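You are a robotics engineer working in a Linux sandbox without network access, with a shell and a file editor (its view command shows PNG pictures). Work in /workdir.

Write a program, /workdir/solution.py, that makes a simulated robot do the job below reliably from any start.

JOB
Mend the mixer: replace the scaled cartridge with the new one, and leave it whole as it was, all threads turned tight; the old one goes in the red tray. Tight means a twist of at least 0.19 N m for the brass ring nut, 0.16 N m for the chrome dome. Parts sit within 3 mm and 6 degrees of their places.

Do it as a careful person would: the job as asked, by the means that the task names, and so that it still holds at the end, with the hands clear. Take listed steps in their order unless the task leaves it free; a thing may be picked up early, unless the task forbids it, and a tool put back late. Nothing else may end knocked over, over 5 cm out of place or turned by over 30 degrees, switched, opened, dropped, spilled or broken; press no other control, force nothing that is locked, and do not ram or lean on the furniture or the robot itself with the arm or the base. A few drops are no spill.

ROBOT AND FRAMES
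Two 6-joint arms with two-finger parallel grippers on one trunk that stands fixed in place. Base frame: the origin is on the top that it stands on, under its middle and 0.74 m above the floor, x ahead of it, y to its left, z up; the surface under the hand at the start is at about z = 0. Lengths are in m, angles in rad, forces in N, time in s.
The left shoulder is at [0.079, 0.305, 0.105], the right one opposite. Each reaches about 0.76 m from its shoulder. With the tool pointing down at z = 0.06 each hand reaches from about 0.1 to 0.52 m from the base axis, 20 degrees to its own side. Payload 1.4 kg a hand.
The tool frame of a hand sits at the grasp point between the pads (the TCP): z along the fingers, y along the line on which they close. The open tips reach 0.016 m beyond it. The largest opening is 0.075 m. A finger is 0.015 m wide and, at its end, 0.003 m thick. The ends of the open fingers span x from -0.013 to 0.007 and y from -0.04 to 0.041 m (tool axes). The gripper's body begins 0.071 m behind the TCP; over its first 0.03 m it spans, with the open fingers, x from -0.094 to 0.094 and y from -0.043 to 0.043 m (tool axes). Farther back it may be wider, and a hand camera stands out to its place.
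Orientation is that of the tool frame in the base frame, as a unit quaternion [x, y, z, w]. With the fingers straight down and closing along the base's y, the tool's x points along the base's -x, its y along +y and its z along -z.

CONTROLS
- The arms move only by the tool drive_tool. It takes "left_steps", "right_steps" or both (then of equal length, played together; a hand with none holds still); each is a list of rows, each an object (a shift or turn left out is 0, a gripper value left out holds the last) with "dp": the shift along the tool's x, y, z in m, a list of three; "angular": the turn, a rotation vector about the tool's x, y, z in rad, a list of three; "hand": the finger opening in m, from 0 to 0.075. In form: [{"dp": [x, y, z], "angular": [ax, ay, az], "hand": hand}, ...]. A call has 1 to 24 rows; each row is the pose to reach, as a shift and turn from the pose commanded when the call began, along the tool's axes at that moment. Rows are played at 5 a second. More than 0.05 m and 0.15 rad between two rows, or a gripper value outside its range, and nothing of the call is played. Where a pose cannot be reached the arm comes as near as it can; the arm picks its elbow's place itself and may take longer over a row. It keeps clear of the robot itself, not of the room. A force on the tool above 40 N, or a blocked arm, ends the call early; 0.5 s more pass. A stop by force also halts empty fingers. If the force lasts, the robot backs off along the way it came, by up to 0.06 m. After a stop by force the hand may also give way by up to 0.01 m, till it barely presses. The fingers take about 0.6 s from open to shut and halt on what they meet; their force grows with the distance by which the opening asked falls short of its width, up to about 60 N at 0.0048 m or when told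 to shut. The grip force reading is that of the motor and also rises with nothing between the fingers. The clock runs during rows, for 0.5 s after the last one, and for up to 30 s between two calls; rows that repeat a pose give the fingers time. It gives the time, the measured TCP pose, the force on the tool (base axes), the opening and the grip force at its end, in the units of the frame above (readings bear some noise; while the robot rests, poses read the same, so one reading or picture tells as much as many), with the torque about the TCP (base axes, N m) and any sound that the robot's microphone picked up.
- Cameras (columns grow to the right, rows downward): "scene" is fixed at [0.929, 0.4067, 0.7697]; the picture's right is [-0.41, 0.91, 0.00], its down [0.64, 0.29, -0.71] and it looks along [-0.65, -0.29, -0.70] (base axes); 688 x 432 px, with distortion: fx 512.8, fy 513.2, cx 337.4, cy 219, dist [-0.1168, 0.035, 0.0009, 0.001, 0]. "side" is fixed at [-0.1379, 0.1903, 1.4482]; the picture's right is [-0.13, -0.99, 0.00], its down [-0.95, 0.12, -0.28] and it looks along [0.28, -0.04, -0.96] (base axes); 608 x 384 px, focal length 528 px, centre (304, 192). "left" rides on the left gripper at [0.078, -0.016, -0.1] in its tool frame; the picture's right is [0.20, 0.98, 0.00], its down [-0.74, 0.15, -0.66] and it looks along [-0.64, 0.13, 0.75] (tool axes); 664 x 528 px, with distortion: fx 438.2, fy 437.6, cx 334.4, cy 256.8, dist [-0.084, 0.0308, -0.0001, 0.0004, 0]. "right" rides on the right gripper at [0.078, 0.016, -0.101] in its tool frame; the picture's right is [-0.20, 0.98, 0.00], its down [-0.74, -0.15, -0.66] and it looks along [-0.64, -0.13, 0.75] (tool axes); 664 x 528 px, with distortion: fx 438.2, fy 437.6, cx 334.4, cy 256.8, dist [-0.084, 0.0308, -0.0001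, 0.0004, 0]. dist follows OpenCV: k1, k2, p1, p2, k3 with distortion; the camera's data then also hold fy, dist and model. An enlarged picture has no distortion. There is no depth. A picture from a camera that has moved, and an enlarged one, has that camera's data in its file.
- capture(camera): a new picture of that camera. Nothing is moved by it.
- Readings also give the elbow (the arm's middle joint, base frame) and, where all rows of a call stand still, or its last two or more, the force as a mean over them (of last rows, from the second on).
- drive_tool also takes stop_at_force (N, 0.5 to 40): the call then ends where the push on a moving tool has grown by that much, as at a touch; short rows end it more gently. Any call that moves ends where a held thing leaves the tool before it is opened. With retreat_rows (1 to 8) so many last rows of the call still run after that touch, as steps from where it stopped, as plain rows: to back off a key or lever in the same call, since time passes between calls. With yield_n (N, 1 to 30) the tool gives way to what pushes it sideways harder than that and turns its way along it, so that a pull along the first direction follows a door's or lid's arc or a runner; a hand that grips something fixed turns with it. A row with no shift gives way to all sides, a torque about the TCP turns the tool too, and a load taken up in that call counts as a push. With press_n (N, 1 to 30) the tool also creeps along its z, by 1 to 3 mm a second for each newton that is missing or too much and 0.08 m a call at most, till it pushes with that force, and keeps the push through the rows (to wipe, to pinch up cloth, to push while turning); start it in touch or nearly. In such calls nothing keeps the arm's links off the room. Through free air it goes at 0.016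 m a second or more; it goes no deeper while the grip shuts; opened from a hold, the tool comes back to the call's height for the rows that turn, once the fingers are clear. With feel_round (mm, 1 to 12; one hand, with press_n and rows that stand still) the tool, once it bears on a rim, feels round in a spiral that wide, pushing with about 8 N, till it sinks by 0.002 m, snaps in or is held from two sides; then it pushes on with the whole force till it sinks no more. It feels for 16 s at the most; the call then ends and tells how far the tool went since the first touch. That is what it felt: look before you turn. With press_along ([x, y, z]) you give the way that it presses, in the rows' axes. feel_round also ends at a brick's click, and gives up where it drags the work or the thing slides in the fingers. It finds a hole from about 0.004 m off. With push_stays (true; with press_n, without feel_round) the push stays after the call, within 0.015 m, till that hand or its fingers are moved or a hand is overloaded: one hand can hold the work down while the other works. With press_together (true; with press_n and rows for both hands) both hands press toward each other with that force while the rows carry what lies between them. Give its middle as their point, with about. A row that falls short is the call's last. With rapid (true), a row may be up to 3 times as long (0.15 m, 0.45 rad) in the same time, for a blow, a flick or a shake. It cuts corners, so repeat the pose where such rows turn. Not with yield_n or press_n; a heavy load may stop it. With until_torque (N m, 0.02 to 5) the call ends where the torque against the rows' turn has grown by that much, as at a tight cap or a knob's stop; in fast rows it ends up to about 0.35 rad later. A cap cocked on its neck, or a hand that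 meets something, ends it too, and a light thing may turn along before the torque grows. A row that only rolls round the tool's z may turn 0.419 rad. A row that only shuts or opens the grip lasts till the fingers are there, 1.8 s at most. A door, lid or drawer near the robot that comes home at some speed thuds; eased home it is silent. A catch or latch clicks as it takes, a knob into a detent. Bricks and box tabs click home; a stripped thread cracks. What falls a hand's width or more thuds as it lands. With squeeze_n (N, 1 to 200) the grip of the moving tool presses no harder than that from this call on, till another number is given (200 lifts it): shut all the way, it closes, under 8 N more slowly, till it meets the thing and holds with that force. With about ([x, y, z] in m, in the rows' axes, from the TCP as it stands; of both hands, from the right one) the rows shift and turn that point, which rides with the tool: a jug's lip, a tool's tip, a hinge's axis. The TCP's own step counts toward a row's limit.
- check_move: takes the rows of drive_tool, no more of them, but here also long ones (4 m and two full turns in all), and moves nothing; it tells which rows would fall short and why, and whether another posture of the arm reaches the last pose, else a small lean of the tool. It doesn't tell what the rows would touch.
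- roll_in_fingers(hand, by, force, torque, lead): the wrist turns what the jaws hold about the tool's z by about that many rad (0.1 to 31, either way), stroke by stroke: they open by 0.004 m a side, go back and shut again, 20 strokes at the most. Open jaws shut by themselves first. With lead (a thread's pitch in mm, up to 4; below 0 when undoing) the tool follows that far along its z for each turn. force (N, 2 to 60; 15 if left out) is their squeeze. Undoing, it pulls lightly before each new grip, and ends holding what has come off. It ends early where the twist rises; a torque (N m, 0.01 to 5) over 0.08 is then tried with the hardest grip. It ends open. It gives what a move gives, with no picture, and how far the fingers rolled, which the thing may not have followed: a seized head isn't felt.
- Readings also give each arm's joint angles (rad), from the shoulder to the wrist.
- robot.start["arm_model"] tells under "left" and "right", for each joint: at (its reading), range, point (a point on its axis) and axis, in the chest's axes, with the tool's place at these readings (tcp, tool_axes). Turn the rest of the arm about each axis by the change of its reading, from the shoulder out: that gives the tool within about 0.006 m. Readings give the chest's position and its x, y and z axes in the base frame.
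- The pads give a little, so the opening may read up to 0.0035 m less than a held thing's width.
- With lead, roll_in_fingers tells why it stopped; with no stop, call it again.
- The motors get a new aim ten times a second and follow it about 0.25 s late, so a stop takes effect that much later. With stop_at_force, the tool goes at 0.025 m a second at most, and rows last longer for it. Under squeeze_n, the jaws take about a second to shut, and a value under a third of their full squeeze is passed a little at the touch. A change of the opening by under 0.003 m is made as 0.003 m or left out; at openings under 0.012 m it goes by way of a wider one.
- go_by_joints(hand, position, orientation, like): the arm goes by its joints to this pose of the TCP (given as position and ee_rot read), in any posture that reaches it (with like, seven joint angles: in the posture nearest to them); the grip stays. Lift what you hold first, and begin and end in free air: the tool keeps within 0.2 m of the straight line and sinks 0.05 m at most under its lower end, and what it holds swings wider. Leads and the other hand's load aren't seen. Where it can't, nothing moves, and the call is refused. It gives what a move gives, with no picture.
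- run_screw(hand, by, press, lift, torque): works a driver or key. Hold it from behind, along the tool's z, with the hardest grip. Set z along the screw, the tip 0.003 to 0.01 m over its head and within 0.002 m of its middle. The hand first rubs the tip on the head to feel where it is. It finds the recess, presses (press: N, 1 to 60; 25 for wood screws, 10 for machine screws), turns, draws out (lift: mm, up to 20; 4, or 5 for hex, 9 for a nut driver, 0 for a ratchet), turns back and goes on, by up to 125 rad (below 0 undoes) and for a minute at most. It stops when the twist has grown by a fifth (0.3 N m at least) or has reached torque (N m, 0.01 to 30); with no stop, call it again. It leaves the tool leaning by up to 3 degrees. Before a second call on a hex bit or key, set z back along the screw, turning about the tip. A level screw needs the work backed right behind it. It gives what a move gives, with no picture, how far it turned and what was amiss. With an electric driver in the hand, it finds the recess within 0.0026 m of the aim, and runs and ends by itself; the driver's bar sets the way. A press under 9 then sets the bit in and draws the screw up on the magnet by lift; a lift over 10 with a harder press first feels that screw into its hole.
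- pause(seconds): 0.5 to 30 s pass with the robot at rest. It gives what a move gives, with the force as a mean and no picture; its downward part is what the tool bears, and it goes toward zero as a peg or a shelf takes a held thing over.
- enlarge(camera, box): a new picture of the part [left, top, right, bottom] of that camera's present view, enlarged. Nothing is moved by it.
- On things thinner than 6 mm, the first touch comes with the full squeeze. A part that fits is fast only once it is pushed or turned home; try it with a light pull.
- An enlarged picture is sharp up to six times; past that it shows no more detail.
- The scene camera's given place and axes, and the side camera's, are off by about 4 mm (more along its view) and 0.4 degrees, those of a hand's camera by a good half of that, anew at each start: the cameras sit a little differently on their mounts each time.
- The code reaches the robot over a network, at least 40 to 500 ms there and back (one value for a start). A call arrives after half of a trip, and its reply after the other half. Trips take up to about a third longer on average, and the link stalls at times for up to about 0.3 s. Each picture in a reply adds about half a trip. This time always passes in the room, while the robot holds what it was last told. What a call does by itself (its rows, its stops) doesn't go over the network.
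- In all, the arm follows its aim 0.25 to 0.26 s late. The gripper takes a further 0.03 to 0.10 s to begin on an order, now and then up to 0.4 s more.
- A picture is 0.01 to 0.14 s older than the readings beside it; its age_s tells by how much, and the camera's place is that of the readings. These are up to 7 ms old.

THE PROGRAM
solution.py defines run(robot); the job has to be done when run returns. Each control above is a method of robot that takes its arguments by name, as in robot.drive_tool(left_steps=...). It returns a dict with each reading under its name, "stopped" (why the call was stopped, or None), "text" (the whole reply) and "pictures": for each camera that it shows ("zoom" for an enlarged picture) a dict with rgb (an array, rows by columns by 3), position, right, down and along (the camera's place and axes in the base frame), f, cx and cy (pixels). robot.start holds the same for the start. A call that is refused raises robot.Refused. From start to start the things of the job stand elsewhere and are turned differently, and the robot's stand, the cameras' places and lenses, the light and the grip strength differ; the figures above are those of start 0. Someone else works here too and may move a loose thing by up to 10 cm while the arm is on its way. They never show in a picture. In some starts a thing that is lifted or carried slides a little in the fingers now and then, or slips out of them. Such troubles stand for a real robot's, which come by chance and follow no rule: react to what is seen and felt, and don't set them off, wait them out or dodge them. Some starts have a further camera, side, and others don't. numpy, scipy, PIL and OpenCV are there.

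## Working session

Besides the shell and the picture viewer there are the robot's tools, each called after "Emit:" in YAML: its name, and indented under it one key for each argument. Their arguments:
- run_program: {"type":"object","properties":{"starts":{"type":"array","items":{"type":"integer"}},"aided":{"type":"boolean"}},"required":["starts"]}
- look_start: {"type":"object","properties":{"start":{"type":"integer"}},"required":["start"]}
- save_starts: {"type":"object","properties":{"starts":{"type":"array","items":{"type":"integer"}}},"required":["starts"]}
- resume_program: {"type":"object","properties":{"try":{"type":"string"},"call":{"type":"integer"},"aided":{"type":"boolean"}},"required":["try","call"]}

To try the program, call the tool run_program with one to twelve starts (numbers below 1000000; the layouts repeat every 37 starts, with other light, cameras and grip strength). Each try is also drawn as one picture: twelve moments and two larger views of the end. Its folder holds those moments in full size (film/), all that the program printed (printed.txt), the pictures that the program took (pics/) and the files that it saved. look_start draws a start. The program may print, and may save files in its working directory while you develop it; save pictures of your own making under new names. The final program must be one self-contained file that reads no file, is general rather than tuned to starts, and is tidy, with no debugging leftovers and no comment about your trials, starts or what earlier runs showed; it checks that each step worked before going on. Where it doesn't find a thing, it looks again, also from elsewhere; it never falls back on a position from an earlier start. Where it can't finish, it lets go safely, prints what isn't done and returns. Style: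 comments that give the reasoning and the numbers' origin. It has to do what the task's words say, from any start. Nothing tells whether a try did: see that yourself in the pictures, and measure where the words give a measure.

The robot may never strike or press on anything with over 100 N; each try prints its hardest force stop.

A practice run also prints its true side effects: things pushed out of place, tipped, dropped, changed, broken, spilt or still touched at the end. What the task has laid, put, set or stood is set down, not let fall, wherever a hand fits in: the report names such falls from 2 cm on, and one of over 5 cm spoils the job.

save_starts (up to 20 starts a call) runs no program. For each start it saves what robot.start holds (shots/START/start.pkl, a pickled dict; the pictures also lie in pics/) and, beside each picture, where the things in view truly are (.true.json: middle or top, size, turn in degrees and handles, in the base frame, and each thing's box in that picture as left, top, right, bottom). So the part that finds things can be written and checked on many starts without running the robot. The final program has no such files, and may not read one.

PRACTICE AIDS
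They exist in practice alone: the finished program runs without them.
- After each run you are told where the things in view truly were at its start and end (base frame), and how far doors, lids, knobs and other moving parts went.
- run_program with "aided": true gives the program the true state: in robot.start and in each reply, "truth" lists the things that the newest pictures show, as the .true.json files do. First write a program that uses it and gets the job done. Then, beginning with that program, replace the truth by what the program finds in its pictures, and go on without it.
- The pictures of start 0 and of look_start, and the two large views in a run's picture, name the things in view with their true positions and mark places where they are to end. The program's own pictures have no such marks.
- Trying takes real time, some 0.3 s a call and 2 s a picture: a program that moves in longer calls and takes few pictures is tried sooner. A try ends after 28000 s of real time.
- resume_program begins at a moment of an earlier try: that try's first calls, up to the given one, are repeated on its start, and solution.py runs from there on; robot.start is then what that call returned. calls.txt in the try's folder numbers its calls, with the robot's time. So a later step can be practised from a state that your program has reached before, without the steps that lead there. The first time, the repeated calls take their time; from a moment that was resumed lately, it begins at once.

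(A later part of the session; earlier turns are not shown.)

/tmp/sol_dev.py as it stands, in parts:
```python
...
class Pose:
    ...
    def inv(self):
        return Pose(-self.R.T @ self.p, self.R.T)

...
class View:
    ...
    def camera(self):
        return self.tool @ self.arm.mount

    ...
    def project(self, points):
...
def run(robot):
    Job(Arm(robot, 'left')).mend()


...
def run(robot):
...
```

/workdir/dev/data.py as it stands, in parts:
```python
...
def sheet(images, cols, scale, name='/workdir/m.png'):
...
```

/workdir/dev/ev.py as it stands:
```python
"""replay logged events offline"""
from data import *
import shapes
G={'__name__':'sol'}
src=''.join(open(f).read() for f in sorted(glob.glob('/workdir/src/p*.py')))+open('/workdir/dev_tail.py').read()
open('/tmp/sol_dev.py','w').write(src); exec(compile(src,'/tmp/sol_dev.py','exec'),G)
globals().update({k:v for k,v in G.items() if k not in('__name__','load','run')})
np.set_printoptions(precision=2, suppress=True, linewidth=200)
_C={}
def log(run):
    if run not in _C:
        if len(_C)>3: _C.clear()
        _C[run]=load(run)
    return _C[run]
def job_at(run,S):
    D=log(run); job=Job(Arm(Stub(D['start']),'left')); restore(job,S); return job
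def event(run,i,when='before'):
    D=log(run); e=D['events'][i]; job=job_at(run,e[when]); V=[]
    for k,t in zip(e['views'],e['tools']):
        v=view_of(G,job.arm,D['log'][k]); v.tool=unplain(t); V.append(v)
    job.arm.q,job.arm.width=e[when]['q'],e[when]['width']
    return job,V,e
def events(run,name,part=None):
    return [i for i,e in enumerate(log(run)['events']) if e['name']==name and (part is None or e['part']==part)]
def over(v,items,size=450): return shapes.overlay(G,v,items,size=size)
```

```bash
cd /workdir/runs && for s in 121 122 124 125; do echo "#### $s"; grep -n -B3 -A8 "left the tool" 036_start$s/notes.txt | cut -c1-230 | head -60; done
```

```text
#### 121
80-[371]   pick lever pad [-0.  -0.  14.7] z [-3.4 -0.  -9.4] access 1.00
81-[376]   e24 measure lever v32 True [0.77] mine d=[-104.1 -129.2   10.1] yaw=-16 tilt=0 | true lever d=[-104.2 -129.3   10. ] yaw=-15 tilt=0
82-[379]   closed w=44.0 true lever d=[-104.2 -129.3   10. ] yaw=-15 tilt=0
83:[380]    ! stopped in row 5 (left hand): the held thing left the tool; the commanded pose is now the measured one
84:[380]   RECOVER a move ended early: stopped in row 5 (left hand): the held thing left the tool; the commanded pose is now the measured one w=0.0 z=80 true lever d=[ -93.2 -129.3   10. ] yaw=-15 tilt=0
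85-[391]   e25 search lever v35 2 [] 0.63 mine d=[ -93.4 -128.8   10.4] yaw=-15 tilt=0 ; 0.41 mine d=[-192.7 -104.     5.5] yaw=164 tilt=9 | true lever d=[ -93.2 -129.3   10. ] yaw=-15 tilt=0
86-[391]   pick lever pad [ 0.  -0.  14.7] z [-3.4 -0.  -9.4] access 1.00
87-[396]   e26 measure lever v36 True [0.74] mine d=[ -93.5 -129.5   10.1] yaw=-16 tilt=0 | true lever d=[ -93.2 -129.3   10. ] yaw=-15 tilt=0
88-[399]   closed w=44.0 true lever d=[ -93.2 -129.3   10. ] yaw=-15 tilt=0
89-[404]   e27 measure_held lever v37 True [0.61, 0.66] mine d=[  1.2  34.4 166.2] yaw=-0 tilt=0 | true lever d=[ -1.   35.6 166. ] yaw=1 tilt=0
90-[404]   e28 measure_mixer  v37 True [0.51] moved [ 0.2 -1.1  0.3] z=1.0
91-[414]   press from mine d=[  0.2  -0.2 154.7] yaw=0 tilt=0 | true lever d=[ -2.   -2.4 154. ] yaw=1 tilt=0 -> short 1.1 lag 1.1 F=5.2 w=44.0 true lever d=[ -0.   -0.4 137. ] yaw=1 tilt=0
92-[418]    ! heard: snap
#### 122
4-[ 39]   e1 measure_mixer  v16 True [0.59] moved [ 1.7  1.3 -1.3] z=-1.3
5-[ 46]   closed w=44.0 true lever d=[ -0.   0. 136.] yaw=0 tilt=0
6-[ 47]    ! heard: pop
7:[ 49]    ! stopped in row 7 (left hand): the held thing left the tool; the commanded pose is now the measured one
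8:[ 49]   RECOVER a move ended early: stopped in row 7 (left hand): the held thing left the tool; the commanded pose is now the measured one w=0.0 z=184 true lever d=[-104.5 -195.9    0. ] yaw=32 tilt=169
9-[ 59]   e2 search lever v19 2 [] 0.58 mine d=[-112.  -186.5   42.4] yaw=43 tilt=178 ; 0.40 mine d=[-65.9 -35.   44.7] yaw=-178 tilt=90 | true lever d=[-109.8 -187.4    2. ] yaw=41 tilt=177
10-[ 59]   pick lever pad [-0. -0.  9.] z [7.5 0.3 6.7] access 0.68
11-[ 64]   e3 measure lever v20 True [0.49] mine d=[-105.8 -181.7   40.3] yaw=50 tilt=178 | true lever d=[-109.8 -187.4    2. ] yaw=41 tilt=177
12-[ 69]   closed w=43.2 true lever d=[-111.2 -185.9    2. ] yaw=42 tilt=176
13-[ 75]   e4 measure_held lever v21 True [0.25, 0.46] mine d=[-109.9 -136.1  140.7] yaw=49 tilt=94 | true lever d=[ -78.5 -157.9   46. ] yaw=-59 tilt=91
14-[ 75]   e5 is_clear  v21 True [] 
15-[ 80]   press from mine d=[-120.7 -137.5  111.2] yaw=62 tilt=90 | true lever d=[-105.5 -159.9   18. ] yaw=-94 tilt=88 -> short -0.5 lag -0.5 F=0.6 w=42.8 true lever d=[-107.  -159.6    7. ] yaw=-98 tilt=87
16-[ 83]   MOVED lever [-66. -64. -47.] true lever d=[-257.7 -170.9   -8. ] yaw=63 tilt=176 hand [197.   55.7 121.6]
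#### 124
3-[ 34] == remove lever t=None cpu=12
4-[ 39]   e1 measure_mixer  v16 True [0.6] moved [-1.5 -0.5  1.3] z=1.3
5-[ 44]   closed w=44.0 true lever d=[ -0.   0. 136.] yaw=0 tilt=0
6:[ 45]    ! heard: pop stopped in row 7 (left hand): the held thing left the tool; the commanded pose is now the measured one
7:[ 45]   RECOVER a move ended early: stopped in row 7 (left hand): the held thing left the tool; the commanded pose is now the measured one w=0.0 z=179 true lever d=[-96.7 -66.   -2. ] yaw=129 tilt=137
8-[ 56]   e2 search lever v19 1 [] 0.40 mine d=[-55.7  38.6  45.5] yaw=90 tilt=90 | true lever d=[-94.5 -70.5  -1. ] yaw=119 tilt=156
9-[ 65]   e3 search_top lever v22 0 []  | true lever d=[-94.5 -70.5  -1. ] yaw=119 tilt=156
10-[ 75]   e4 search lever v26 0 []  | true lever d=[-94.5 -70.5  -1. ] yaw=119 tilt=156
11-[ 84]   e5 search_top lever v29 0 []  | true lever d=[-94.5 -70.5  -1. ] yaw=119 tilt=156
12-[ 97]   e6 search lever v35 5 [] 0.57 mine d=[-94.2 -74.5  10.4] yaw=119 tilt=0 ; 0.46 mine d=[ 185.1 -328.4    0.2] yaw=59 tilt=0 | true lever d=[-94.5 -70.5  -1. ] yaw=119 tilt=156
13-[107]   e7 search_top lever v38 0 []  | true lever d=[-94.5 -70.5  -1. ] yaw=119 tilt=156
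14-[115]   e8 search lever v41 0 []  | true lever d=[-94.5 -70.5  -1. ] yaw=119 tilt=156
15-[124]   e9 search_top lever v44 0 []  | true lever d=[-94.5 -70.5  -1. ] yaw=119 tilt=156
#### 125
80-[362]   pick new pad [ 0.  -0.  68.7] z [ 0.   3.4 -9.4] access 1.00
81-[367]   e29 measure new v37 True [0.54] mine d=[-99.4 159.1  11. ] yaw=119 tilt=0 | true new d=[-102.  156.   10.] yaw=119 tilt=0
82-[372]   closed w=8.5 true new d=[-102.  156.   10.] yaw=120 tilt=0
83:[373]    ! stopped in row 4 (left hand): the held thing left the tool; the commanded pose is now the measured one
84:[373]   RECOVER a move ended early: stopped in row 4 (left hand): the held thing left the tool; the commanded pose is now the measured one w=0.0 z=135 true new d=[-104.  155.   10.] yaw=119 tilt=0
85-[383]   e30 search new v40 1 [] 0.48 mine d=[-107.4  155.3   10.2] yaw=-179 tilt=0 | true new d=[-104.  155.   10.] yaw=119 tilt=0
86-[388]   e31 measure new v41 True [0.44] mine d=[-102.3  158.1   12.6] yaw=-179 tilt=0 | true new d=[-104.  155.   10.] yaw=119 tilt=0
87-[392]   e32 measure new v42 True [0.44] mine d=[-102.6  157.5   12.7] yaw=-157 tilt=0 | true new d=[-104.  155.   10.] yaw=119 tilt=0
88-[392]   flank 17.5
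89-[396]   e33 measure new v43 True [0.47] mine d=[-102.4  158.    12.8] yaw=-151 tilt=0 | true new d=[-104.  155.   10.] yaw=119 tilt=0
90-[396]   flank 17.6
91-[400]   e34 measure new v44 True [0.44] mine d=[-102.   158.9   13. ] yaw=-153 tilt=0 | true new d=[-104.  155.   10.] yaw=119 tilt=0
92-[400]   flank 17.4
--
112-[482]   pick nut pad [ 0.   0.  18.7] z [ 3.3 -0.9 -9.4] access 1.00
113-[486]   e42 measure nut v50 True [0.55] mine d=[-112.4 -246.2    9.6] yaw=134 tilt=0 | true nut d=[-107. -249.   10.] yaw=145 tilt=0
114-[492]   closed w=35.5 true nut d=[-106. -248.   10.] yaw=145 tilt=0
115:[493]    ! stopped in row 5 (left hand): the held thing left the tool; the commanded pose is now the measured one
116:[493]   RECOVER a move ended early: stopped in row 5 (left hand): the held thing left the tool; the commanded pose is now the measured one w=0.0 z=84 true nut d=[-106. -246.   10.] yaw=149 tilt=0
117-[503]   e43 search nut v53 1 [] 0.60 mine d=[-113.8 -230.5   30. ] yaw=-88 tilt=97 | true nut d=[-106. -246.   10.] yaw=149 tilt=0
118-[503]   pick nut pad [0. 0. 5.] z [ 9.9 -0.   1.2] access 1.00
119-[507]   e44 measure nut v54 True [0.35] mine d=[-114.4 -227.9   29.9] yaw=-83 tilt=97 | true nut d=[-106. -246.   10.] yaw=149 tilt=0
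120-[512]   closed w=35.2 true nut d=[-107. -247.   10.] yaw=150 tilt=0
121:[513]    ! stopped in row 5 (left hand): the held thing left the tool; the commanded pose is now the measured one
122:[513]   RECOVER a move ended early: stopped in row 5 (left hand): the held thing left the tool; the commanded pose is now the measured one w=0.0 z=85 true nut d=[-109. -243.   10.] yaw=150 tilt=0
123-[523]   e45 search nut v57 1 [] 0.52 mine d=[-115.  -235.2   28. ] yaw=-3 tilt=180 | true nut d=[-109. -243.   10.] yaw=150 tilt=0
124-[523]   pick nut pad [-0. -0.  5.] z [-5.3 -5.3  6.6] access 1.00
125-[527]   e46 measure nut v58 True [0.4] mine d=[-120.3 -235.9   28. ] yaw=-3 tilt=180 | true nut d=[-109. -243.   10.] yaw=150 tilt=0
126-[531]   closed w=36.0 true nut d=[-109. -243.   10.] yaw=150 tilt=0
127-[537]   e47 measure_held nut v59 True [0.62, 0.57] mine d=[-102.3 -241.3   76. ] yaw=98 tilt=95 | true nut d=[-104. -245.   48.] yaw=-106 tilt=83
128-[537]   e48 is_clear  v59 True [] 
129-[540]   press from mine d=[-100.1 -244.7   35.5] yaw=98 tilt=96 | true nut d=[-103. -248.    6.] yaw=-99 tilt=82 -> short 7.3 lag 4.7 F=2.7 w=36.0 true nut d=[-104. -248.    6.] yaw=-98 tilt=83
130-[543]   pick nut pad [ 0. -0. 14.] z [-5.1 -5.1 -7. ] access 1.00
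```

```bash
cd /workdir/runs && echo "### 117"; grep -v "measure_mixer\|measure_held\|closed w\|pick " 036_start117/notes.txt | cut -c1-210 | head -120
```

```text
### 117
[  0] drops {}
[ 35]   e0 search new v15 2 [] 0.70 mine d=[-213.4  162.2   17.9] yaw=-157 tilt=90 ; 0.50 mine d=[-250.8  159.6   17.7] yaw=65 tilt=95 | true new d=[-249.   157.9   -3. ] yaw=113 tilt=90
[ 35] == remove lever t=None cpu=11
[ 45]    ! heard: pop
[ 49]   e3 is_clear  v17 True [] 
[ 54]   press from mine d=[-121.5 -114.2   18.1] yaw=20 tilt=0 | true lever d=[-121.  -111.5   15. ] yaw=20 tilt=1 -> short 3.1 lag 3.0 F=10.4 w=44.1 true lever d=[-120.  -110.1    8. ] yaw=19 tilt=1
[ 57] == remove chrome dome t=103.3 cpu=12
[ 80]   free True
[ 86]   e6 is_clear  v19 True [] 
[ 90]   press from mine d=[-147.4  232.3   18.6] yaw=49 tilt=0 | true dome d=[-151.   230.9   12. ] yaw=-121 tilt=1 -> short 6.5 lag 3.9 F=13.4 w=45.1 true dome d=[-150.   230.9   10. ] yaw=-121 tilt=0
[ 93] == remove ring nut t=175.4 cpu=14
[132]   free True
[139]   e9 is_clear  v21 True [] 
[144]   press from mine d=[ -34.3 -144.8   17.4] yaw=154 tilt=0 | true nut d=[ -31.  -141.1   16. ] yaw=166 tilt=1 -> short 2.8 lag 2.8 F=7.2 w=35.3 true nut d=[ -32.  -140.1   10. ] yaw=166 tilt=1
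[147] == remove scaled cartridge t=298.8 cpu=15
[162]   e12 tray_stayed  v23 True [] 
[167]   press from mine d=[-19.9 195.4  23.4] yaw=49 tilt=0 | true old d=[-22.  194.9  20. ] yaw=51 tilt=1 -> short 3.7 lag 3.7 F=15.4 w=8.4 true old d=[-21.  195.9  14. ] yaw=50 tilt=1
[170] == fit new cartridge t=337.8 cpu=16
[176]   e13 measure new v24 True [0.56] mine d=[-208.6  163.8   17.5] yaw=-158 tilt=90 | true new d=[-249.   157.9   -3. ] yaw=113 tilt=90
[186]   e15 is_clear  v25 True [] 
[191]   press from mine d=[-129.6  150.3   35.4] yaw=44 tilt=90 | true new d=[-151.   115.9   12. ] yaw=171 tilt=90 -> short 3.2 lag 3.3 F=15.5 w=35.3 true new d=[-151.   114.9    6. ] yaw=171 tilt=90
[201]   e16 measure new v26 True [0.45] mine d=[-128.7  150.2   29.2] yaw=-24 tilt=90 | true new d=[-152.   114.9    7. ] yaw=169 tilt=90
[212]   e18 is_clear  v27 True [] 
[217]   press from mine d=[-153.  -197.2   18. ] yaw=-132 tilt=0 | true new d=[-147.  -197.1   17. ] yaw=39 tilt=0 -> short 2.2 lag 2.3 F=3.6 w=23.4 true new d=[-148.  -199.1   10. ] yaw=39 tilt=1
[226]   e19 measure new v28 True [0.4] mine d=[-151.6 -197.2   11.9] yaw=-131 tilt=0 | true new d=[-147.  -199.1   10. ] yaw=39 tilt=0
[230]   e20 measure new v29 True [0.44] mine d=[-150.9 -197.    11.9] yaw=-143 tilt=0 | true new d=[-147.  -199.1   10. ] yaw=39 tilt=0
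[230]   flank 17.4
[234]   e21 measure new v30 True [0.42] mine d=[-152.7 -198.1   11.7] yaw=-143 tilt=0 | true new d=[-147.  -199.1   10. ] yaw=39 tilt=0
[234]   flank 17.4
[238]   e22 measure new v31 True [0.5] mine d=[-152.5 -198.9   12.4] yaw=-141 tilt=0 | true new d=[-147.  -199.1   10. ] yaw=39 tilt=0
[238]   flank 19.6
[238]   key True mine d=[-152.5 -198.9   12.4] yaw=39 tilt=0 true new d=[-147.  -199.1   10. ] yaw=39 tilt=0
[243]   e23 measure new v32 True [0.51] mine d=[-153.1 -199.2   11.3] yaw=39 tilt=0 | true new d=[-147.  -199.1   10. ] yaw=39 tilt=0
[266]   press from mine d=[  0.3   0.2 123.2] yaw=0 tilt=0 | true new d=[  1.   -1.1 120. ] yaw=1 tilt=0 -> short 5.6 lag 5.6 F=10.8 w=8.4 true new d=[-0.  -1.1 99. ] yaw=1 tilt=1
[282]   press from mine d=[ -0.3   0.8 101.8] yaw=0 tilt=0 | true new d=[-0.  -1.1 99. ] yaw=1 tilt=1 -> short 9.9 lag 9.9 F=21.7 w=8.4 true new d=[-0.  -1.1 76. ] yaw=1 tilt=1
[285] == fit ring nut t=511.3 cpu=20
[289]   e26 measure nut v34 True [0.5] mine d=[ -33.9 -139.7   11.3] yaw=154 tilt=0 | true nut d=[ -33.  -140.1   10. ] yaw=166 tilt=0
[312]   press from mine d=[  0.1   0.1 139.6] yaw=173 tilt=0 | true nut d=[ -2.   -0.1 137. ] yaw=-174 tilt=1 -> short 1.8 lag 1.8 F=-1.2 w=35.3 true nut d=[ -0.   -0.1 117. ] yaw=-173 tilt=0
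[352]    ! stopped in row 8 (left hand): the torque grew by the amount asked; the commanded pose is now the measured one
[361]   twist 0.38 true nut d=[ -0.   -0.1 112. ] yaw=135 tilt=0
[363] == fit chrome dome t=669.4 cpu=21
[368]   MOVED dome [  5. -89.   0.] true dome d=[-146.   135.9   10. ] yaw=-121 tilt=0 hand [239.7 473.1  81.6]
[368]   e29 measure dome v36 False [0.25] mine d=[-144.2  234.7   10. ] yaw=48 tilt=0 | true dome d=[-146.   135.9   10. ] yaw=-121 tilt=0
[376]   e30 search dome v39 2 [] 0.50 mine d=[-140.8  137.9   25.8] yaw=15 tilt=180 ; 0.47 mine d=[-46.6 208.1  36.7] yaw=-165 tilt=90 | true dome d=[-146.   135.9   10. ] yaw=-121 tilt=0
[382]   e31 measure dome v40 True [0.58] mine d=[-143.2  136.8   26.9] yaw=15 tilt=180 | true dome d=[-146.   135.9   10. ] yaw=-121 tilt=0
[393]   e33 is_clear  v41 True [] 
[397]   press from mine d=[-145.1  242.4   45.1] yaw=37 tilt=96 | true dome d=[-150.   230.9    6. ] yaw=-131 tilt=86 -> short 10.2 lag 4.9 F=6.8 w=45.8 true dome d=[-150.   226.9    5. ] yaw=-136 tilt=87
[405]   e34 measure dome v42 True [0.42] mine d=[-153.3  248.9   33.6] yaw=45 tilt=97 | true dome d=[-153.   225.9    3. ] yaw=-144 tilt=90
[416]   e36 is_clear  v43 True [] 
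[422]   press from mine d=[-146.2  232.2   25.1] yaw=49 tilt=9 | true dome d=[-152.   226.9   30. ] yaw=-166 tilt=174 -> short -0.1 lag 0.0 F=1.8 w=45.8 true dome d=[-149.   229.9   17. ] yaw=-167 tilt=174
[431]   e37 measure dome v44 True [0.42] mine d=[-139.8  237.9    9.6] yaw=49 tilt=0 | true dome d=[-148.   230.9   10. ] yaw=-166 tilt=180
[452]    ! stopped in row 3 (left hand): the force on the tool passed its limit at 45 N (the readings are from after the 
[452]   press from mine d=[  2.2  -0.5 135.5] yaw=-6 tilt=1 | true dome d=[  9.    0.9 131. ] yaw=140 tilt=178 -> short 18.0 lag 0.0 F=14.5 w=45.8 true dome d=[  9.   -0.1 126. ] yaw=142 tilt=171
[461]   press from mine d=[  3.9  -0.1 134.4] yaw=-6 tilt=0 | true dome d=[ 10.   -0.1 126. ] yaw=141 tilt=170 -> short 11.7 lag 6.3 F=36.7 w=45.5 true dome d=[  9.   -0.1 126. ] yaw=141 tilt=171
[471]   press from mine d=[  0.8  -0.3 135. ] yaw=-6 tilt=1 | true dome d=[  9.   -1.1 126. ] yaw=141 tilt=171 -> short 10.2 lag 7.5 F=37.3 w=45.5 true dome d=[  9.   -1.1 126. ] yaw=141 tilt=172
[480]   press from mine d=[  1.    1.5 134. ] yaw=-7 tilt=0 | true dome d=[  9.   -0.1 125. ] yaw=140 tilt=169 -> short 11.7 lag 6.4 F=33.8 w=45.5 true dome d=[  9.   -0.1 126. ] yaw=141 tilt=171
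[489]    ! stopped in row 3 (left hand): the force on the tool passed its limit at 40 N (the readings are from after the 
[489]   press from mine d=[  0.1  -1.7 134.5] yaw=-6 tilt=0 | true dome d=[  9.   -1.1 125. ] yaw=142 tilt=169 -> short 18.5 lag 0.0 F=14.8 w=45.5 true dome d=[  9.   -1.1 126. ] yaw=141 tilt=171
[499]   press from mine d=[  3.   -0.9 134.9] yaw=-2 tilt=1 | true dome d=[  9.   -1.1 126. ] yaw=145 tilt=170 -> short 10.2 lag 7.5 F=36.5 w=45.5 true dome d=[  9.   -1.1 126. ] yaw=145 tilt=171
[509]   press from mine d=[  1.8  -1.1 134.4] yaw=-10 tilt=1 | true dome d=[ 10.   -2.1 125. ] yaw=137 tilt=169 -> short 10.0 lag 7.3 F=36.0 w=45.5 true dome d=[ 10.   -2.1 125. ] yaw=137 tilt=170
[510]   RECOVER the chrome dome does not go on w=45.5 z=142 true dome d=[ 10.   -2.1 125. ] yaw=137 tilt=170
[516]   e41 is_clear  v46 True [] 
[519]   press from mine d=[-148.9  230.7   17.9] yaw=109 tilt=1 | true dome d=[-153.   230.9    9. ] yaw=-104 tilt=175 -> short 8.2 lag 3.3 F=17.5 w=45.8 true dome d=[-153.   231.9    8. ] yaw=-104 tilt=175
[527]   e42 measure dome v47 False [0.37] mine d=[-148.8  233.1   10. ] yaw=109 tilt=0 | true dome d=[-153.   233.9   10. ] yaw=-104 tilt=180
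[535]   e43 search dome v50 1 [] 0.43 mine d=[-50.5 208.9  36.4] yaw=-164 tilt=90 | true dome d=[-153.   233.9   10. ] yaw=-104 tilt=180
[540]   e44 measure dome v51 False [0.34] mine d=[-50.5 208.9  36.4] yaw=-164 tilt=90 | true dome d=[-153.   233.9   10. ] yaw=-104 tilt=180
[550]   e45 search dome v55 2 [] 0.40 mine d=[ 24.6 331.7  22.8] yaw=-130 tilt=90 ; 0.40 mine d=[-206.1   74.6   20.5] yaw=17 tilt=93 | true dome d=[-153.   233.9   10. ] yaw=-104 tilt=180
[555]   e46 measure dome v56 True [0.42] mine d=[ 19.6 331.   22.4] yaw=-136 tilt=90 | true dome d=[-153.   233.9   10. ] yaw=-104 tilt=180
[570]   e47 measure dome v57 False [0.33] mine d=[-206.1   74.6   20.5] yaw=17 tilt=93 | true dome d=[-153.   233.9   10. ] yaw=-104 tilt=180
[584]   e48 search dome v63 2 [] 0.47 mine d=[-205.8  148.6   23.3] yaw=14 tilt=92 ; 0.37 mine d=[-306.9  139.    23.1] yaw=107 tilt=90 | true dome d=[-153.   233.9   10. ] yaw=-104 tilt=180
[585]    ! left hand would fall short: row 1 (row 1: joint 4 at its end (1 is at the shoulder); short by 0.098 m and 2.28
[586]    ! left hand would fall short: row 1, 6 (row 1: joint 4 at its end (1 is at the shoulder); short by 0.074 m and 1
[587]    ! left hand would fall short: row 1 (row 1: joint 4 at its end (1 is at the shoulder); short by 0.099 m and 2.39
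[588]    ! left hand would fall short: row 1 (row 1: joint 4 at its end (1 is at the shoulder); short by 0.094 m and 2.44
[589]    ! left hand would fall short: row 1 (row 1: joint 4 at its end (1 is at the shoulder); short by 0.06 m and 1.379
[595]   e49 measure dome v64 False [0.07] mine d=[-205.8  148.6   23.3] yaw=14 tilt=92 | true dome d=[-153.   233.9   10. ] yaw=-104 tilt=180
[603]   e50 search dome v67 1 [] 0.40 mine d=[-51.  187.9  37. ] yaw=22 tilt=90 | true dome d=[-153.   233.9   10. ] yaw=-104 tilt=180
[607]   e51 measure dome v68 True [0.41] mine d=[-56.9 180.7  36.6] yaw=18 tilt=90 | true dome d=[-153.   233.9   10. ] yaw=-104 tilt=180
[610]   MOVED old [ 17. -24.   4.] true old d=[ -5.  171.9  11. ] yaw=108 tilt=23 hand [329.  422.7  45.1]
[611]   MOVED old [  7. -13.  -3.] true old d=[  2.  158.9  14. ] yaw=100 tilt=0 hand [326.6 415.4  49.9]
[621]   e52 search dome v72 3 [] 0.49 mine d=[ -0.8 153.5  36.8] yaw=-64 tilt=90 ; 0.43 mine d=[-158.3  236.5   26.6] yaw=19 tilt=180 | true dome d=[-153.   233.9   10. ] yaw=-104 tilt=180
[625]   e53 measure dome v73 True [0.41] mine d=[ -0.8 146.   37. ] yaw=116 tilt=90 | true dome d=[-153.   233.9   10. ] yaw=-104 tilt=180
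[627]    ! stopped in row 2 (left hand): the force on the tool passed its limit at 54 N (the readings are from after the 
[627]   RECOVER a move ended early: stopped in row 2 (left hand): the force on the tool passed its limit at 54 N (the readings are from after the stop); the commanded pose is now the measured one w=65.1 z=72 -
[638]   e54 search dome v76 2 [] 0.51 mine d=[ -0.6 149.   36.9] yaw=-77 tilt=90 ; 0.40 mine d=[ -7.5 214.5  36.9] yaw=-131 tilt=90 | true dome d=[-153.   233.9   10. ] yaw=-104 tilt=180
[642]   e55 measure dome v77 False [0.39] mine d=[ -0.6 149.   36.9] yaw=-77 tilt=90 | true dome d=[-153.   233.9   10. ] yaw=-104 tilt=180
[647]   e56 measure dome v78 True [0.42] mine d=[ -2.3 211.2  36.8] yaw=38 tilt=90 | true dome d=[-153.   233.9   10. ] yaw=-104 tilt=180
[664]   e57 search dome v82 4 [] 0.48 mine d=[-54.   59.8  47.4] yaw=180 tilt=97 ; 0.41 mine d=[ -7.9 147.8  30.1] yaw=19 tilt=174 | true dome d=[-153.   233.9   10. ] yaw=-104 tilt=180
[669]   e58 measure dome v83 False [0.37] mine d=[ -7.9 147.8  30.1] yaw=19 tilt=174 | true dome d=[-153.   233.9   10. ] yaw=-104 tilt=180
[683]   e59 search dome v89 3 [] 0.48 mine d=[-203.7  211.3   24. ] yaw=23 tilt=92 ; 0.41 mine d=[-158.5  236.6   26.2] yaw=19 tilt=180 | true dome d=[-153.   233.9   10. ] yaw=-104 tilt=180
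[684]    ! left hand would fall short: row 1, 2, 3 (row 1: joint 4 at its end (1 is at the shoulder); short by 0.114 m an
[685]    ! left hand would fall short: row 1 (row 1: joint 4 at its end (1 is at the shoulder); short by 0.097 m and 1.97
[686]    ! left hand would fall short: row 6 (row 6: the arm would meet the robot's body; short by 0.007 m and 0.0 rad; n
[687]    ! left hand would fall short: row 1, 2, 3, 4, 5 (row 1: joint 4 at its end (1 is at the shoulder); short by 0.11
[688]    ! left hand would fall short: row 1, 2, 3 (row 1: joint 4 at its end (1 is at the shoulder); short by 0.116 m an
[689]    ! left hand would fall short: row 1 (row 1: joint 4 at its end (1 is at the shoulder); short by 0.108 m and 2.30
[690]    ! left hand would fall short: row 6 (row 6: the arm would meet the robot's body; short by 0.026 m and 0.0 rad; n
[691]    ! left hand would fall short: row 1, 2, 3, 4, 5, 6 (row 1: joint 4 at its end (1 is at the shoulder); short by 0
[693]    ! left hand would fall short: row 1 (row 1: joint 4 at its end (1 is at the shoulder); short by 0.108 m and 2.28
[699]   e60 measure dome v90 False [0.21] mine d=[-203.7  211.3   24. ] yaw=23 tilt=92 | true dome d=[-153.   233.9   10. ] yaw=-104 tilt=180
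[704]   e61 measure dome v91 True [0.4] mine d=[-148.9  238.    26.3] yaw=19 tilt=180 | true dome d=[-153.   233.9   10. ] yaw=-104 tilt=180
[715]   e63 is_clear  v92 True [] 
[720]   press from mine d=[-151.1  241.4   44. ] yaw=126 tilt=96 | true dome d=[-151.   229.9   12. ] yaw=31 tilt=96 -> short 0.5 lag 0.5 F=4.7 w=45.8 true dome d=[-150.   230.9    1. ] yaw=31 tilt=97
[728]   e64 measure dome v93 False [0.36] mine d=[-151.   241.1   34.1] yaw=127 tilt=96 | true dome d=[-148.   233.9    2. ] yaw=35 tilt=90
[736]   e65 search dome v96 1 [] 0.50 mine d=[-148.1  243.1   34.4] yaw=128 tilt=90 | true dome d=[-148.   233.9    2. ] yaw=35 tilt=90
[740]   e66 measure dome v97 True [0.42] mine d=[-152.5  248.7   33.6] yaw=131 tilt=90 | true dome d=[-148.   233.9    2. ] yaw=35 tilt=90
[750]   e68 is_clear  v98 True [] 
[753]   press from mine d=[-149.   234.6   18.6] yaw=169 tilt=5 | true dome d=[-148.   227.9   13. ] yaw=111 tilt=4 -> short 6.6 lag 3.6 F=4.0 w=46.5 true dome d=[-147.   227.9   11. ] yaw=111 tilt=4
[762]   e69 measure dome v99 True [0.63] mine d=[-143.7  231.5   11.8] yaw=169 tilt=0 | true dome d=[-146.   228.9   10. ] yaw=109 tilt=0
[781]   press from mine d=[ -0.1  -0.2 135.8] yaw=114 tilt=0 | true dome d=[  2.   -0.1 131. ] yaw=53 tilt=1 -> short 3.4 lag 3.4 F=10.1 w=45.5 true dome d=[ -0.   -0.1 120. ] yaw=53 tilt=0
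[797]    ! stopped in row 23 (left hand): the torque grew by the amount asked; the commanded pose is now the measured one
[809]   twist 0.39 true dome d=[ -0.   -0.1 118. ] yaw=-127 tilt=0
[811] == fit lever t=1549.5 cpu=187
[816]   e72 measure lever v101 True [0.65] mine d=[-122.5 -111.7   10.7] yaw=17 tilt=0 | true lever d=[-122.  -110.1   10. ] yaw=19 tilt=0
[841]   press from mine d=[  0.3  -0.2 154.6] yaw=-0 tilt=0 | true lever d=[  1.4   0.3 152. ] yaw=2 tilt=2 -> short 2.9 lag 2.9 F=7.5 w=43.7 true lever d=[  0.4  -0.7 137. ] yaw=2 tilt=0
[845]    ! heard: snap
[845]   press from mine d=[ -0.7  -1.  138. ] yaw=-0 tilt=0 | true lever d=[  0.4  -0.7 137. ] yaw=2 tilt=0 -> short 11.6 lag 7.8 F=18.6 w=43.7 true lever d=[ -0.6  -0.7 136. ] yaw=2 tilt=0
```

```bash
cd /workdir/runs && echo "### 120"; tail -42 036_start120/notes.txt | cut -c1-200 | head -34; echo "### 119";  grep -n -A16 "fit new" 036_start119/notes.txt | cut -c1-220; echo "### 125";  grep -n -A18 "fit new" 036_start125/notes.txt | cut -c1-220
```

```text
### 120
[300]   e28 is_clear  v37 True [] 
[304]   press from mine d=[-152.1  227.5   36.4] yaw=76 tilt=91 | true nut d=[-151.   229.9   16. ] yaw=-120 tilt=37 -> short 1.4 lag 1.4 F=7.3 w=35.2 true nut d=[-150.   230.9    9. ] yaw=-120 tilt=3
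[307]   pick nut pad [-0.  0.  5.] z [10.  0.  0.] access 1.00
[312]   e29 measure nut v38 False [0.26] mine d=[-152.   227.3   29.5] yaw=153 tilt=90 | true nut d=[-142.   236.9   10. ] yaw=-121 tilt=0
[320]   e30 search nut v41 1 [] 0.47 mine d=[-140.9  234.7   27.7] yaw=20 tilt=180 | true nut d=[-142.   236.9   10. ] yaw=-121 tilt=0
[320]   pick nut pad [ 0. -0.  5.] z [-7.3  1.9  6.6] access 1.00
[325]   e31 measure nut v42 True [0.44] mine d=[-132.5  241.7   27. ] yaw=20 tilt=180 | true nut d=[-142.   236.9   10. ] yaw=-121 tilt=0
[329]   closed w=36.7 true nut d=[-142.   236.9   10. ] yaw=-121 tilt=0
[334]   e32 measure_held nut v43 True [0.34, 0.42] mine d=[-141.7  229.5   74.8] yaw=38 tilt=92 | true nut d=[-148.   231.9   60. ] yaw=19 tilt=83
[334]   e33 is_clear  v43 False [] 
[338]   e34 measure_held nut v44 True [0.49, 0.46] mine d=[ -29.4 -193.9   79.1] yaw=-28 tilt=90 | true nut d=[ -20.  -188.1   63. ] yaw=-35 tilt=86
[338]   e35 is_clear  v44 False [] 
[342]   e36 measure_held nut v45 True [0.46, 0.48] mine d=[-145.4  184.7   77. ] yaw=29 tilt=94 | true nut d=[-149.   186.9   62. ] yaw=-2 tilt=81
[342]   e37 is_clear  v45 False [] 
[346]   e38 measure_held nut v46 True [0.49, 0.52] mine d=[ -90.4 -285.1   79.4] yaw=-45 tilt=89 | true nut d=[ -79.  -280.1   66. ] yaw=-52 tilt=86
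[346]   e39 is_clear  v46 False [] 
[350]   e40 measure_held nut v47 True [0.5, 0.48] mine d=[   3.4 -138.5   78.9] yaw=-21 tilt=93 | true nut d=[   9.  -131.1   65. ] yaw=-48 tilt=82
[350]   e41 is_clear  v47 False [] 
[350] EXC Traceback (most recent call last):
  File "solution.py", line 2209, in run
    real_run(P)
    ~~~~~~~~^^^
  File "solution.py", line 2054, in run
    Job(Arm(robot, 'left')).mend()
    ~~~~~~~~~~~~~~~~~~~~~~~~~~~~^^
  File "solution.py", line 2049, in mend
    self.persist(step, part)
    ~~~~~~~~~~~~^^^^^^^^^^^^
  File "solution.py", line 2118, in new
    r = old(self, *a, **kw)
  File "solution.py", line 2035, in persist
    return step(part)
  File "solution.py", line 1997, in fit
    self.fetch(part)
### 119
37:[169] == fit new cartridge t=337.2 cpu=16
38-[175]   e13 measure new v24 True [0.46] mine d=[-166.5  250.6   12.3] yaw=-159 tilt=0 | true new d=[-167.   248.9   10. ] yaw=124 tilt=0
39-[179]   e14 measure new v25 True [0.42] mine d=[-166.4  250.5   12.6] yaw=-145 tilt=0 | true new d=[-167.   248.9   10. ] yaw=124 tilt=0
40-[179]   flank 20.6
41-[179]   key True mine d=[-166.4  250.5   12.6] yaw=-147 tilt=0 true new d=[-167.   248.9   10. ] yaw=124 tilt=0
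42-[179]   pick new pad [-0.   0.  68.7] z [ 3.4 -0.  -9.4] access 1.00
43-[184]   e15 measure new v26 True [0.52] mine d=[-165.7  251.2   10.9] yaw=-147 tilt=0 | true new d=[-167.   248.9   10. ] yaw=124 tilt=0
44-[187]   closed w=8.5 true new d=[-167.   248.9   10. ] yaw=124 tilt=1
45-[192]   e16 measure_held new v27 True [0.59, 0.59] mine d=[-145.7  230.5   59.7] yaw=154 tilt=0 | true new d=[-148.   227.9   58. ] yaw=64 tilt=0
46-[192]   e17 is_clear  v27 True [] 
47-[197]   press from mine d=[-147.8  231.    19.3] yaw=154 tilt=0 | true new d=[-148.   227.9   17. ] yaw=64 tilt=0 -> short 2.9 lag 2.9 F=12.4 w=8.5 true new d=[-149.   226.9   10. ] yaw=65 tilt=0
48-[200]   pick new pad [ 0.   0.  68.7] z [-3.4  0.  -9.4] access 1.00
49-[206]   e18 measure new v28 True [0.63] mine d=[-147.3  229.2   11.1] yaw=154 tilt=0 | true new d=[-149.   226.9   10. ] yaw=65 tilt=0
50-[210]   closed w=8.5 true new d=[-149.   225.9   10. ] yaw=65 tilt=0
51-[216]   e19 measure_held new v29 True [0.61, 0.59] mine d=[-14.1  -0.3 136.5] yaw=-0 tilt=0 | true new d=[-16.   -0.1 134. ] yaw=-90 tilt=0
52-[216]   e20 measure_mixer  v29 True [0.7] moved [ 1.6  0.3 -2. ] z=0.5
53-[226]   press from mine d=[  0.8  -0.2 122.3] yaw=-0 tilt=0 | true new d=[  1.   -0.1 120. ] yaw=-90 tilt=0 -> short 12.1 lag 6.1 F=14.7 w=8.5 true new d=[ -1.   -0.1 106. ] yaw=-90 tilt=0
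### 125
37:[178] == fit new cartridge t=329.6 cpu=17
38-[183]   e13 measure new v24 True [0.39] mine d=[-120.4  208.    12.5] yaw=180 tilt=0 | true new d=[-124.  203.   10.] yaw=-85 tilt=0
39-[187]   e14 measure new v25 True [0.39] mine d=[-120.3  207.8   12.7] yaw=-176 tilt=0 | true new d=[-124.  203.   10.] yaw=-85 tilt=0
40-[187]   flank 17.5
41-[191]   e15 measure new v26 True [0.44] mine d=[-120.7  208.1   13.3] yaw=-176 tilt=0 | true new d=[-124.  203.   10.] yaw=-85 tilt=0
42-[191]   flank 19.3
43-[191]   key True mine d=[-120.7  208.1   13.3] yaw=-176 tilt=0 true new d=[-124.  203.   10.] yaw=-85 tilt=0
44-[192]   pick new pad [-0.  -0.  68.7] z [ 3.4 -0.  -9.4] access 1.00
45-[197]   e16 measure new v27 True [0.54] mine d=[-119.4  207.9   11.1] yaw=-176 tilt=0 | true new d=[-124.  203.   10.] yaw=-85 tilt=0
46-[201]   closed w=8.5 true new d=[-124.  203.   10.] yaw=-85 tilt=0
47-[207]   e17 measure_held new v28 True [0.58, 0.59] mine d=[-102.4  159.3   61. ] yaw=-76 tilt=1 | true new d=[-106.  153.   58.] yaw=15 tilt=1
48-[207]   e18 is_clear  v28 True [] 
49-[212]   press from mine d=[-101.1  159.2   17.8] yaw=-76 tilt=0 | true new d=[-106.  153.   16.] yaw=15 tilt=0 -> short 3.7 lag 3.7 F=12.7 w=8.3 true new d=[-106.  152.   10.] yaw=15 tilt=1
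50-[216]   pick new pad [ 0.  -0.  68.7] z [-3.4  0.  -9.4] access 1.00
51-[222]   e19 measure new v29 True [0.47] mine d=[-102.3  155.5   11.5] yaw=-76 tilt=0 | true new d=[-105.  151.   10.] yaw=14 tilt=0
52-[227]   closed w=8.3 true new d=[-105.  151.   10.] yaw=14 tilt=0
53-[232]   e20 measure_held new v30 True [0.59, 0.61] mine d=[ -1.6 -35.  135.5] yaw=-0 tilt=0 | true new d=[ -3. -36. 135.] yaw=90 tilt=0
54-[232]   e21 measure_mixer  v30 True [0.68] moved [ 0.9  1.6 -0.8] z=-0.3
55-[246]   press from mine d=[  0.   -0.4 121.4] yaw=0 tilt=0 | true new d=[  1.   0. 121.] yaw=91 tilt=0 -> short 10.2 lag 7.2 F=19.6 w=8.3 true new d=[  0.   1. 106.] yaw=91 tilt=1
```

```bash
cd /workdir/dev && cat d23.py; cat data.py | head -40; cat shapes.py | head -60; grep -n "measure nut\|measure dome\|measure lever" ../runs/036_start125/notes.txt | cut -c1-170
```

```text
from ev import *
tiles=[]
def crop(run,i,r=0.045,pt=None):
    job,V,e=event(run,i,'after'); v=V[0]; part=getattr(job,e['part'])
    pose=v.tool@job.grip.inv() if part is job.held else part.pose
    p=pose(part.centre); c=v.project(p).astype(int); h=int(v.focal[0]*r/np.linalg.norm(p-v.camera.p))
    im=np.pad(v.rgb,((300,300),(300,300),(0,0)))[c[1]+300-h:c[1]+300+h,c[0]+300-h:c[0]+300+h]
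    im=cv2.resize(im,(380,380),interpolation=cv2.INTER_CUBIC); cv2.putText(im,f"{run[-3:]} e{i} t={e['truth'].get(e['part'],{}).get('tilt')}",(5,18),0,0.6,(255,255,0),2); tiles.append(im)
crop('035_start109',3,0.06); crop('035_start109',4,0.06); crop('035_start109',12); crop('035_start109',13)
crop('035_start109',17); crop('035_start109',21); crop('035_start108',10); crop('035_start111',5,0.06)
sheet(tiles,4,1)
"""offline access to logged views"""
import pickle, sys, os, numpy as np, cv2, glob
np.set_printoptions(precision=3, suppress=True, linewidth=200)
def build(*names):
    G = {'__name__': 'sol'}
    for n in names:
        p = f'/workdir/src/{n}.py'
        exec(compile(open(p).read(), p, 'exec'), G)
    return G
class Stub:
    class Refused(Exception): pass
    def __init__(s, start): s.start = start
def load(run):
    D = pickle.load(open(f'/workdir/runs/{run}/log.pkl', 'rb'))
    for e in D['log']:
        e['pic']['rgb'] = cv2.imdecode(np.frombuffer(e['pic'].pop('png'), np.uint8), 1)
    return D
def view_of(G, arm, e):
    arm.q, arm.width = e['q'], e['width']
    return G['View'](e['pic'], arm)
def sheet(images, cols, scale, name='/workdir/m.png'):
    ims = [cv2.resize(np.ascontiguousarray(i), None, fx=scale, fy=scale, interpolation=cv2.INTER_AREA if scale < 1 else cv2.INTER_LINEAR) for i in images]
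    h = max(i.shape[0] for i in ims); w = max(i.shape[1] for i in ims)
    out = np.zeros((h * -(-len(ims) // cols), w * cols, 3), np.uint8)
    for k, i in enumerate(ims):
        if i.ndim == 2: i = np.dstack([i] * 3)
        out[h * (k // cols):h * (k // cols) + i.shape[0], w * (k % cols):w * (k % cols) + i.shape[1]] = i
    cv2.imwrite(name, out[..., ::-1])
import numpy as np
def make(G):
    Shape,lathe,box=G['Shape'],G['lathe'],G['box']
    def cartridge(rb=17.5,c0=1.2,zs=35.5,rn=12,zn=54.5,rt=10.8,zt=57,h=4.4,ze=73,kw=2,kr=19.5,k0=4,k1=35):
        return Shape(lathe((rb-c0,0),(rb,c0),(rb,zs)),lathe((rn,zs),(rn,zn),(rt,zt)),box((-h,h),(-h,h),(zt,ze)),box((-kw,kw),(16.5,kr),(k0,k1)))
    def lever(r0=20.5,z0=2,r1=21.5,z1=24,r2=22.5,z3=26,r3=12,z4=27,wa=11,wb=12.5,ta=26,tb=32,ba=17,bb=27,L=95,dy=3.2,dx=-1,dr=2,zd=27.2):
        return Shape(lathe((r0,0),(r1,z0),(r2,z1),(r3,z3),(3,z4)),np.r_[box((15,),(-wa,wa),(ba,ta)),box((L,),(-wb,wb),(bb,tb))],rings=[lathe((dr,zd),sides=16)+[dx,s*dy,0] for s in (-1,1)])
    def dome(r=23,z1=12,r2=19,z2=15,rh=14,z3=16.5):
        return Shape(lathe((r,0),(r,z1),(r2,z2),(rh,z3)),rings=[lathe((rh,z3))])
    def nut(rf=19.5,zf=6,r=17.9,z=18,rh=12.5):
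        return Shape(lathe((rf,0),(rf,zf)),lathe((r,zf),(r,z)),rings=[lathe((rh,z))])
    def mixer(r=23,z=118,ri=20,sw=16,sl=116,sa0=48,sa1=70,sb0=72,sb1=85,rf=27,zf=27):
        return Shape(lathe((r,zf),(r,z)),lathe((rf,22.7),(rf,zf)),np.r_[box((15,),(-sw,sw),(sa0,sa1)),box((sl,),(-sw,sw),(sb0,sb1))],box((-80,80),(-60,60),(10,22.7)),rings=[lathe((ri,z))])
    return dict(cartridge=cartridge,lever=lever,dome=dome,nut=nut,mixer=mixer)
def overlay(G,v,items,zoom=None,size=400):
    import cv2
    P=[v.project(G['expected_edges'](v,sh,pose,oth,2.5)[0]) for sh,pose,oth in items]
    allp=np.concatenate(P)
    if len(allp)<5: return np.zeros((size,size,3),np.uint8)
    lo,hi=allp.min(0),allp.max(0); c=(lo+hi)/2; k=size/((hi-lo).max()*1.15+10)
    M=np.array([[k,0,size/2-k*c[0]],[0,k,size/2-k*c[1]]])
    im=cv2.warpAffine(np.clip((v.rgb/v.arm.white/255)**0.8*255,0,255).astype(np.uint8),M,(size,size),flags=cv2.INTER_CUBIC)
    for p in P:
        for u in p[::1 if k>2 else 2]@M[:,:2].T+M[:,2]: cv2.circle(im,(int(u[0]*16),int(u[1]*16)),12,(255,0,255),-1,cv2.LINE_AA,4)
    return im
113:[486]   e42 measure nut v50 True [0.55] mine d=[-112.4 -246.2    9.6] yaw=134 tilt=0 | true nut d=[-107. -249.   10.] yaw=145 tilt=0
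119:[507]   e44 measure nut v54 True [0.35] mine d=[-114.4 -227.9   29.9] yaw=-83 tilt=97 | true nut d=[-106. -246.   10.] yaw=149 tilt=0
125:[527]   e46 measure nut v58 True [0.4] mine d=[-120.3 -235.9   28. ] yaw=-3 tilt=180 | true nut d=[-109. -243.   10.] yaw=150 tilt=0
131:[549]   e49 measure nut v60 True [0.37] mine d=[-100.1 -246.9   29.4] yaw=99 tilt=96 | true nut d=[-100. -250.    4.] yaw=-66 tilt=94
138:[571]   e52 measure nut v62 True [0.38] mine d=[ -97.8 -241.9   29.5] yaw=81 tilt=86 | true nut d=[ -99. -242.    5.] yaw=-94 tilt=94
144:[595]   e55 measure nut v64 True [0.35] mine d=[-71.  153.7  11. ] yaw=-76 tilt=0 | true nut d=[-75. 151.  10.] yaw=131 tilt=180
174:[747]   e61 measure nut v68 True [0.37] mine d=[-74.1 154.7  10.3] yaw=-76 tilt=0 | true nut d=[-77. 154.  10.] yaw=7 tilt=180
205:[908]   e67 measure nut v72 False [0.27] mine d=[-74.5 156.   10. ] yaw=-75 tilt=0 | true nut d=[-75. 152.  10.] yaw=-116 tilt=180
208:[920]   e69 measure nut v76 True [0.33] mine d=[ 50.3 284.7  20.1] yaw=177 tilt=97 | true nut(old) d=[-75. 152.  10.] yaw=-116 tilt=180
210:[931]   e70 measure nut v77 False [0.22] mine d=[-80.8 135.3  30.6] yaw=73 tilt=97 | true nut d=[-75. 152.  10.] yaw=-116 tilt=180
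213:[946]   e72 measure nut v82 False [0.3] mine d=[ 78.2 280.9  17.6] yaw=-2 tilt=180 | true nut(old) d=[-75. 152.  10.] yaw=-116 tilt=180
215:[951]   e73 measure nut v83 False [0.29] mine d=[ 65.2 341.9  17.4] yaw=0 tilt=180 | true nut(old) d=[-75. 152.  10.] yaw=-116 tilt=180
218:[970]   e75 measure nut v90 False [0.05] mine d=[190.1 234.1  20. ] yaw=131 tilt=97 | true nut(old) d=[-75. 152.  10.] yaw=-116 tilt=180
220:[975]   e76 measure nut v91 False [0.29] mine d=[ 77.7 283.9  17.1] yaw=3 tilt=180 | true nut(old) d=[-75. 152.  10.] yaw=-116 tilt=180
223:[987]   e78 measure nut v95 True [0.36] mine d=[ 59.9 286.   20.1] yaw=-124 tilt=97 | true nut(old) d=[-75. 152.  10.] yaw=-116 tilt=180
225:[998]   e79 measure nut v96 True [0.41] mine d=[-76.7 145.7  29.4] yaw=67 tilt=97 | true nut d=[-75. 152.  10.] yaw=-116 tilt=180
232:[1022]   e82 measure nut v98 True [0.39] mine d=[-117.4  162.5   29.5] yaw=-49 tilt=91 | true nut d=[-108.  155.   10.] yaw=135 tilt=180
238:[1044]   e85 measure nut v100 False [0.16] mine d=[ -94.5 -244.5   29.5] yaw=-75 tilt=90 | true nut d=[-112. -249.   10.] yaw=3 tilt=180
241:[1057]   e87 measure nut v104 True [0.31] mine d=[-112.6 -243.3   30.1] yaw=-119 tilt=97 | true nut d=[-112. -249.   10.] yaw=3 tilt=180
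252:[1089]   e92 measure nut v107 True [0.3] mine d=[-102.9 -232.5   29.5] yaw=-99 tilt=91 | true nut d=[-108. -246.   10.] yaw=15 tilt=180
258:[1112]   e95 measure nut v109 False [0.14] mine d=[ -94.5 -244.4   29.5] yaw=-75 tilt=90 | true nut d=[-111. -249.   10.] yaw=-36 tilt=180
261:[1125]   e97 measure nut v113 False [0.28] mine d=[-111.3 -235.8   30.2] yaw=-99 tilt=97 | true nut d=[-111. -249.   10.] yaw=-36 tilt=180
264:[1140]   e99 measure nut v118 True [0.47] mine d=[-111.5 -248.    11.3] yaw=179 tilt=0 | true nut d=[-111. -249.   10.] yaw=-36 tilt=180
```

```bash
cd /workdir/dev && cat > d24.py <<'E'
from ev import *
tiles=[]
def crop(run,i,r=0.036,pt=None):
    job,V,e=event(run,i,'after'); v=V[0]; part=getattr(job,e['part'])
    pose=v.tool@job.grip.inv() if part is job.held else part.pose
    p=pose(part.centre); c=v.project(p).astype(int); h=int(v.focal[0]*r/np.linalg.norm(p-v.camera.p))
    im=np.pad(v.rgb,((300,300),(300,300),(0,0)))[c[1]+300-h:c[1]+300+h,c[0]+300-h:c[0]+300+h]
    im=cv2.resize(im,(330,330),interpolation=cv2.INTER_CUBIC); cv2.putText(im,f"{run[-3:]} e{i} t={e['truth'].get(e['part'],{}).get('tilt')}",(5,18),0,0.6,(255,255,0),2); tiles.append(im)
for i in (42,55,61,49): crop('036_start125',i)
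for i in (31,37,42,34): crop('036_start117',i)
for i in (66,69): crop('036_start117',i)
crop('036_start122',3,0.06); crop('036_start120',31)
sheet(tiles,4,1)
E
python d24.py
```

```text
(no output)
```

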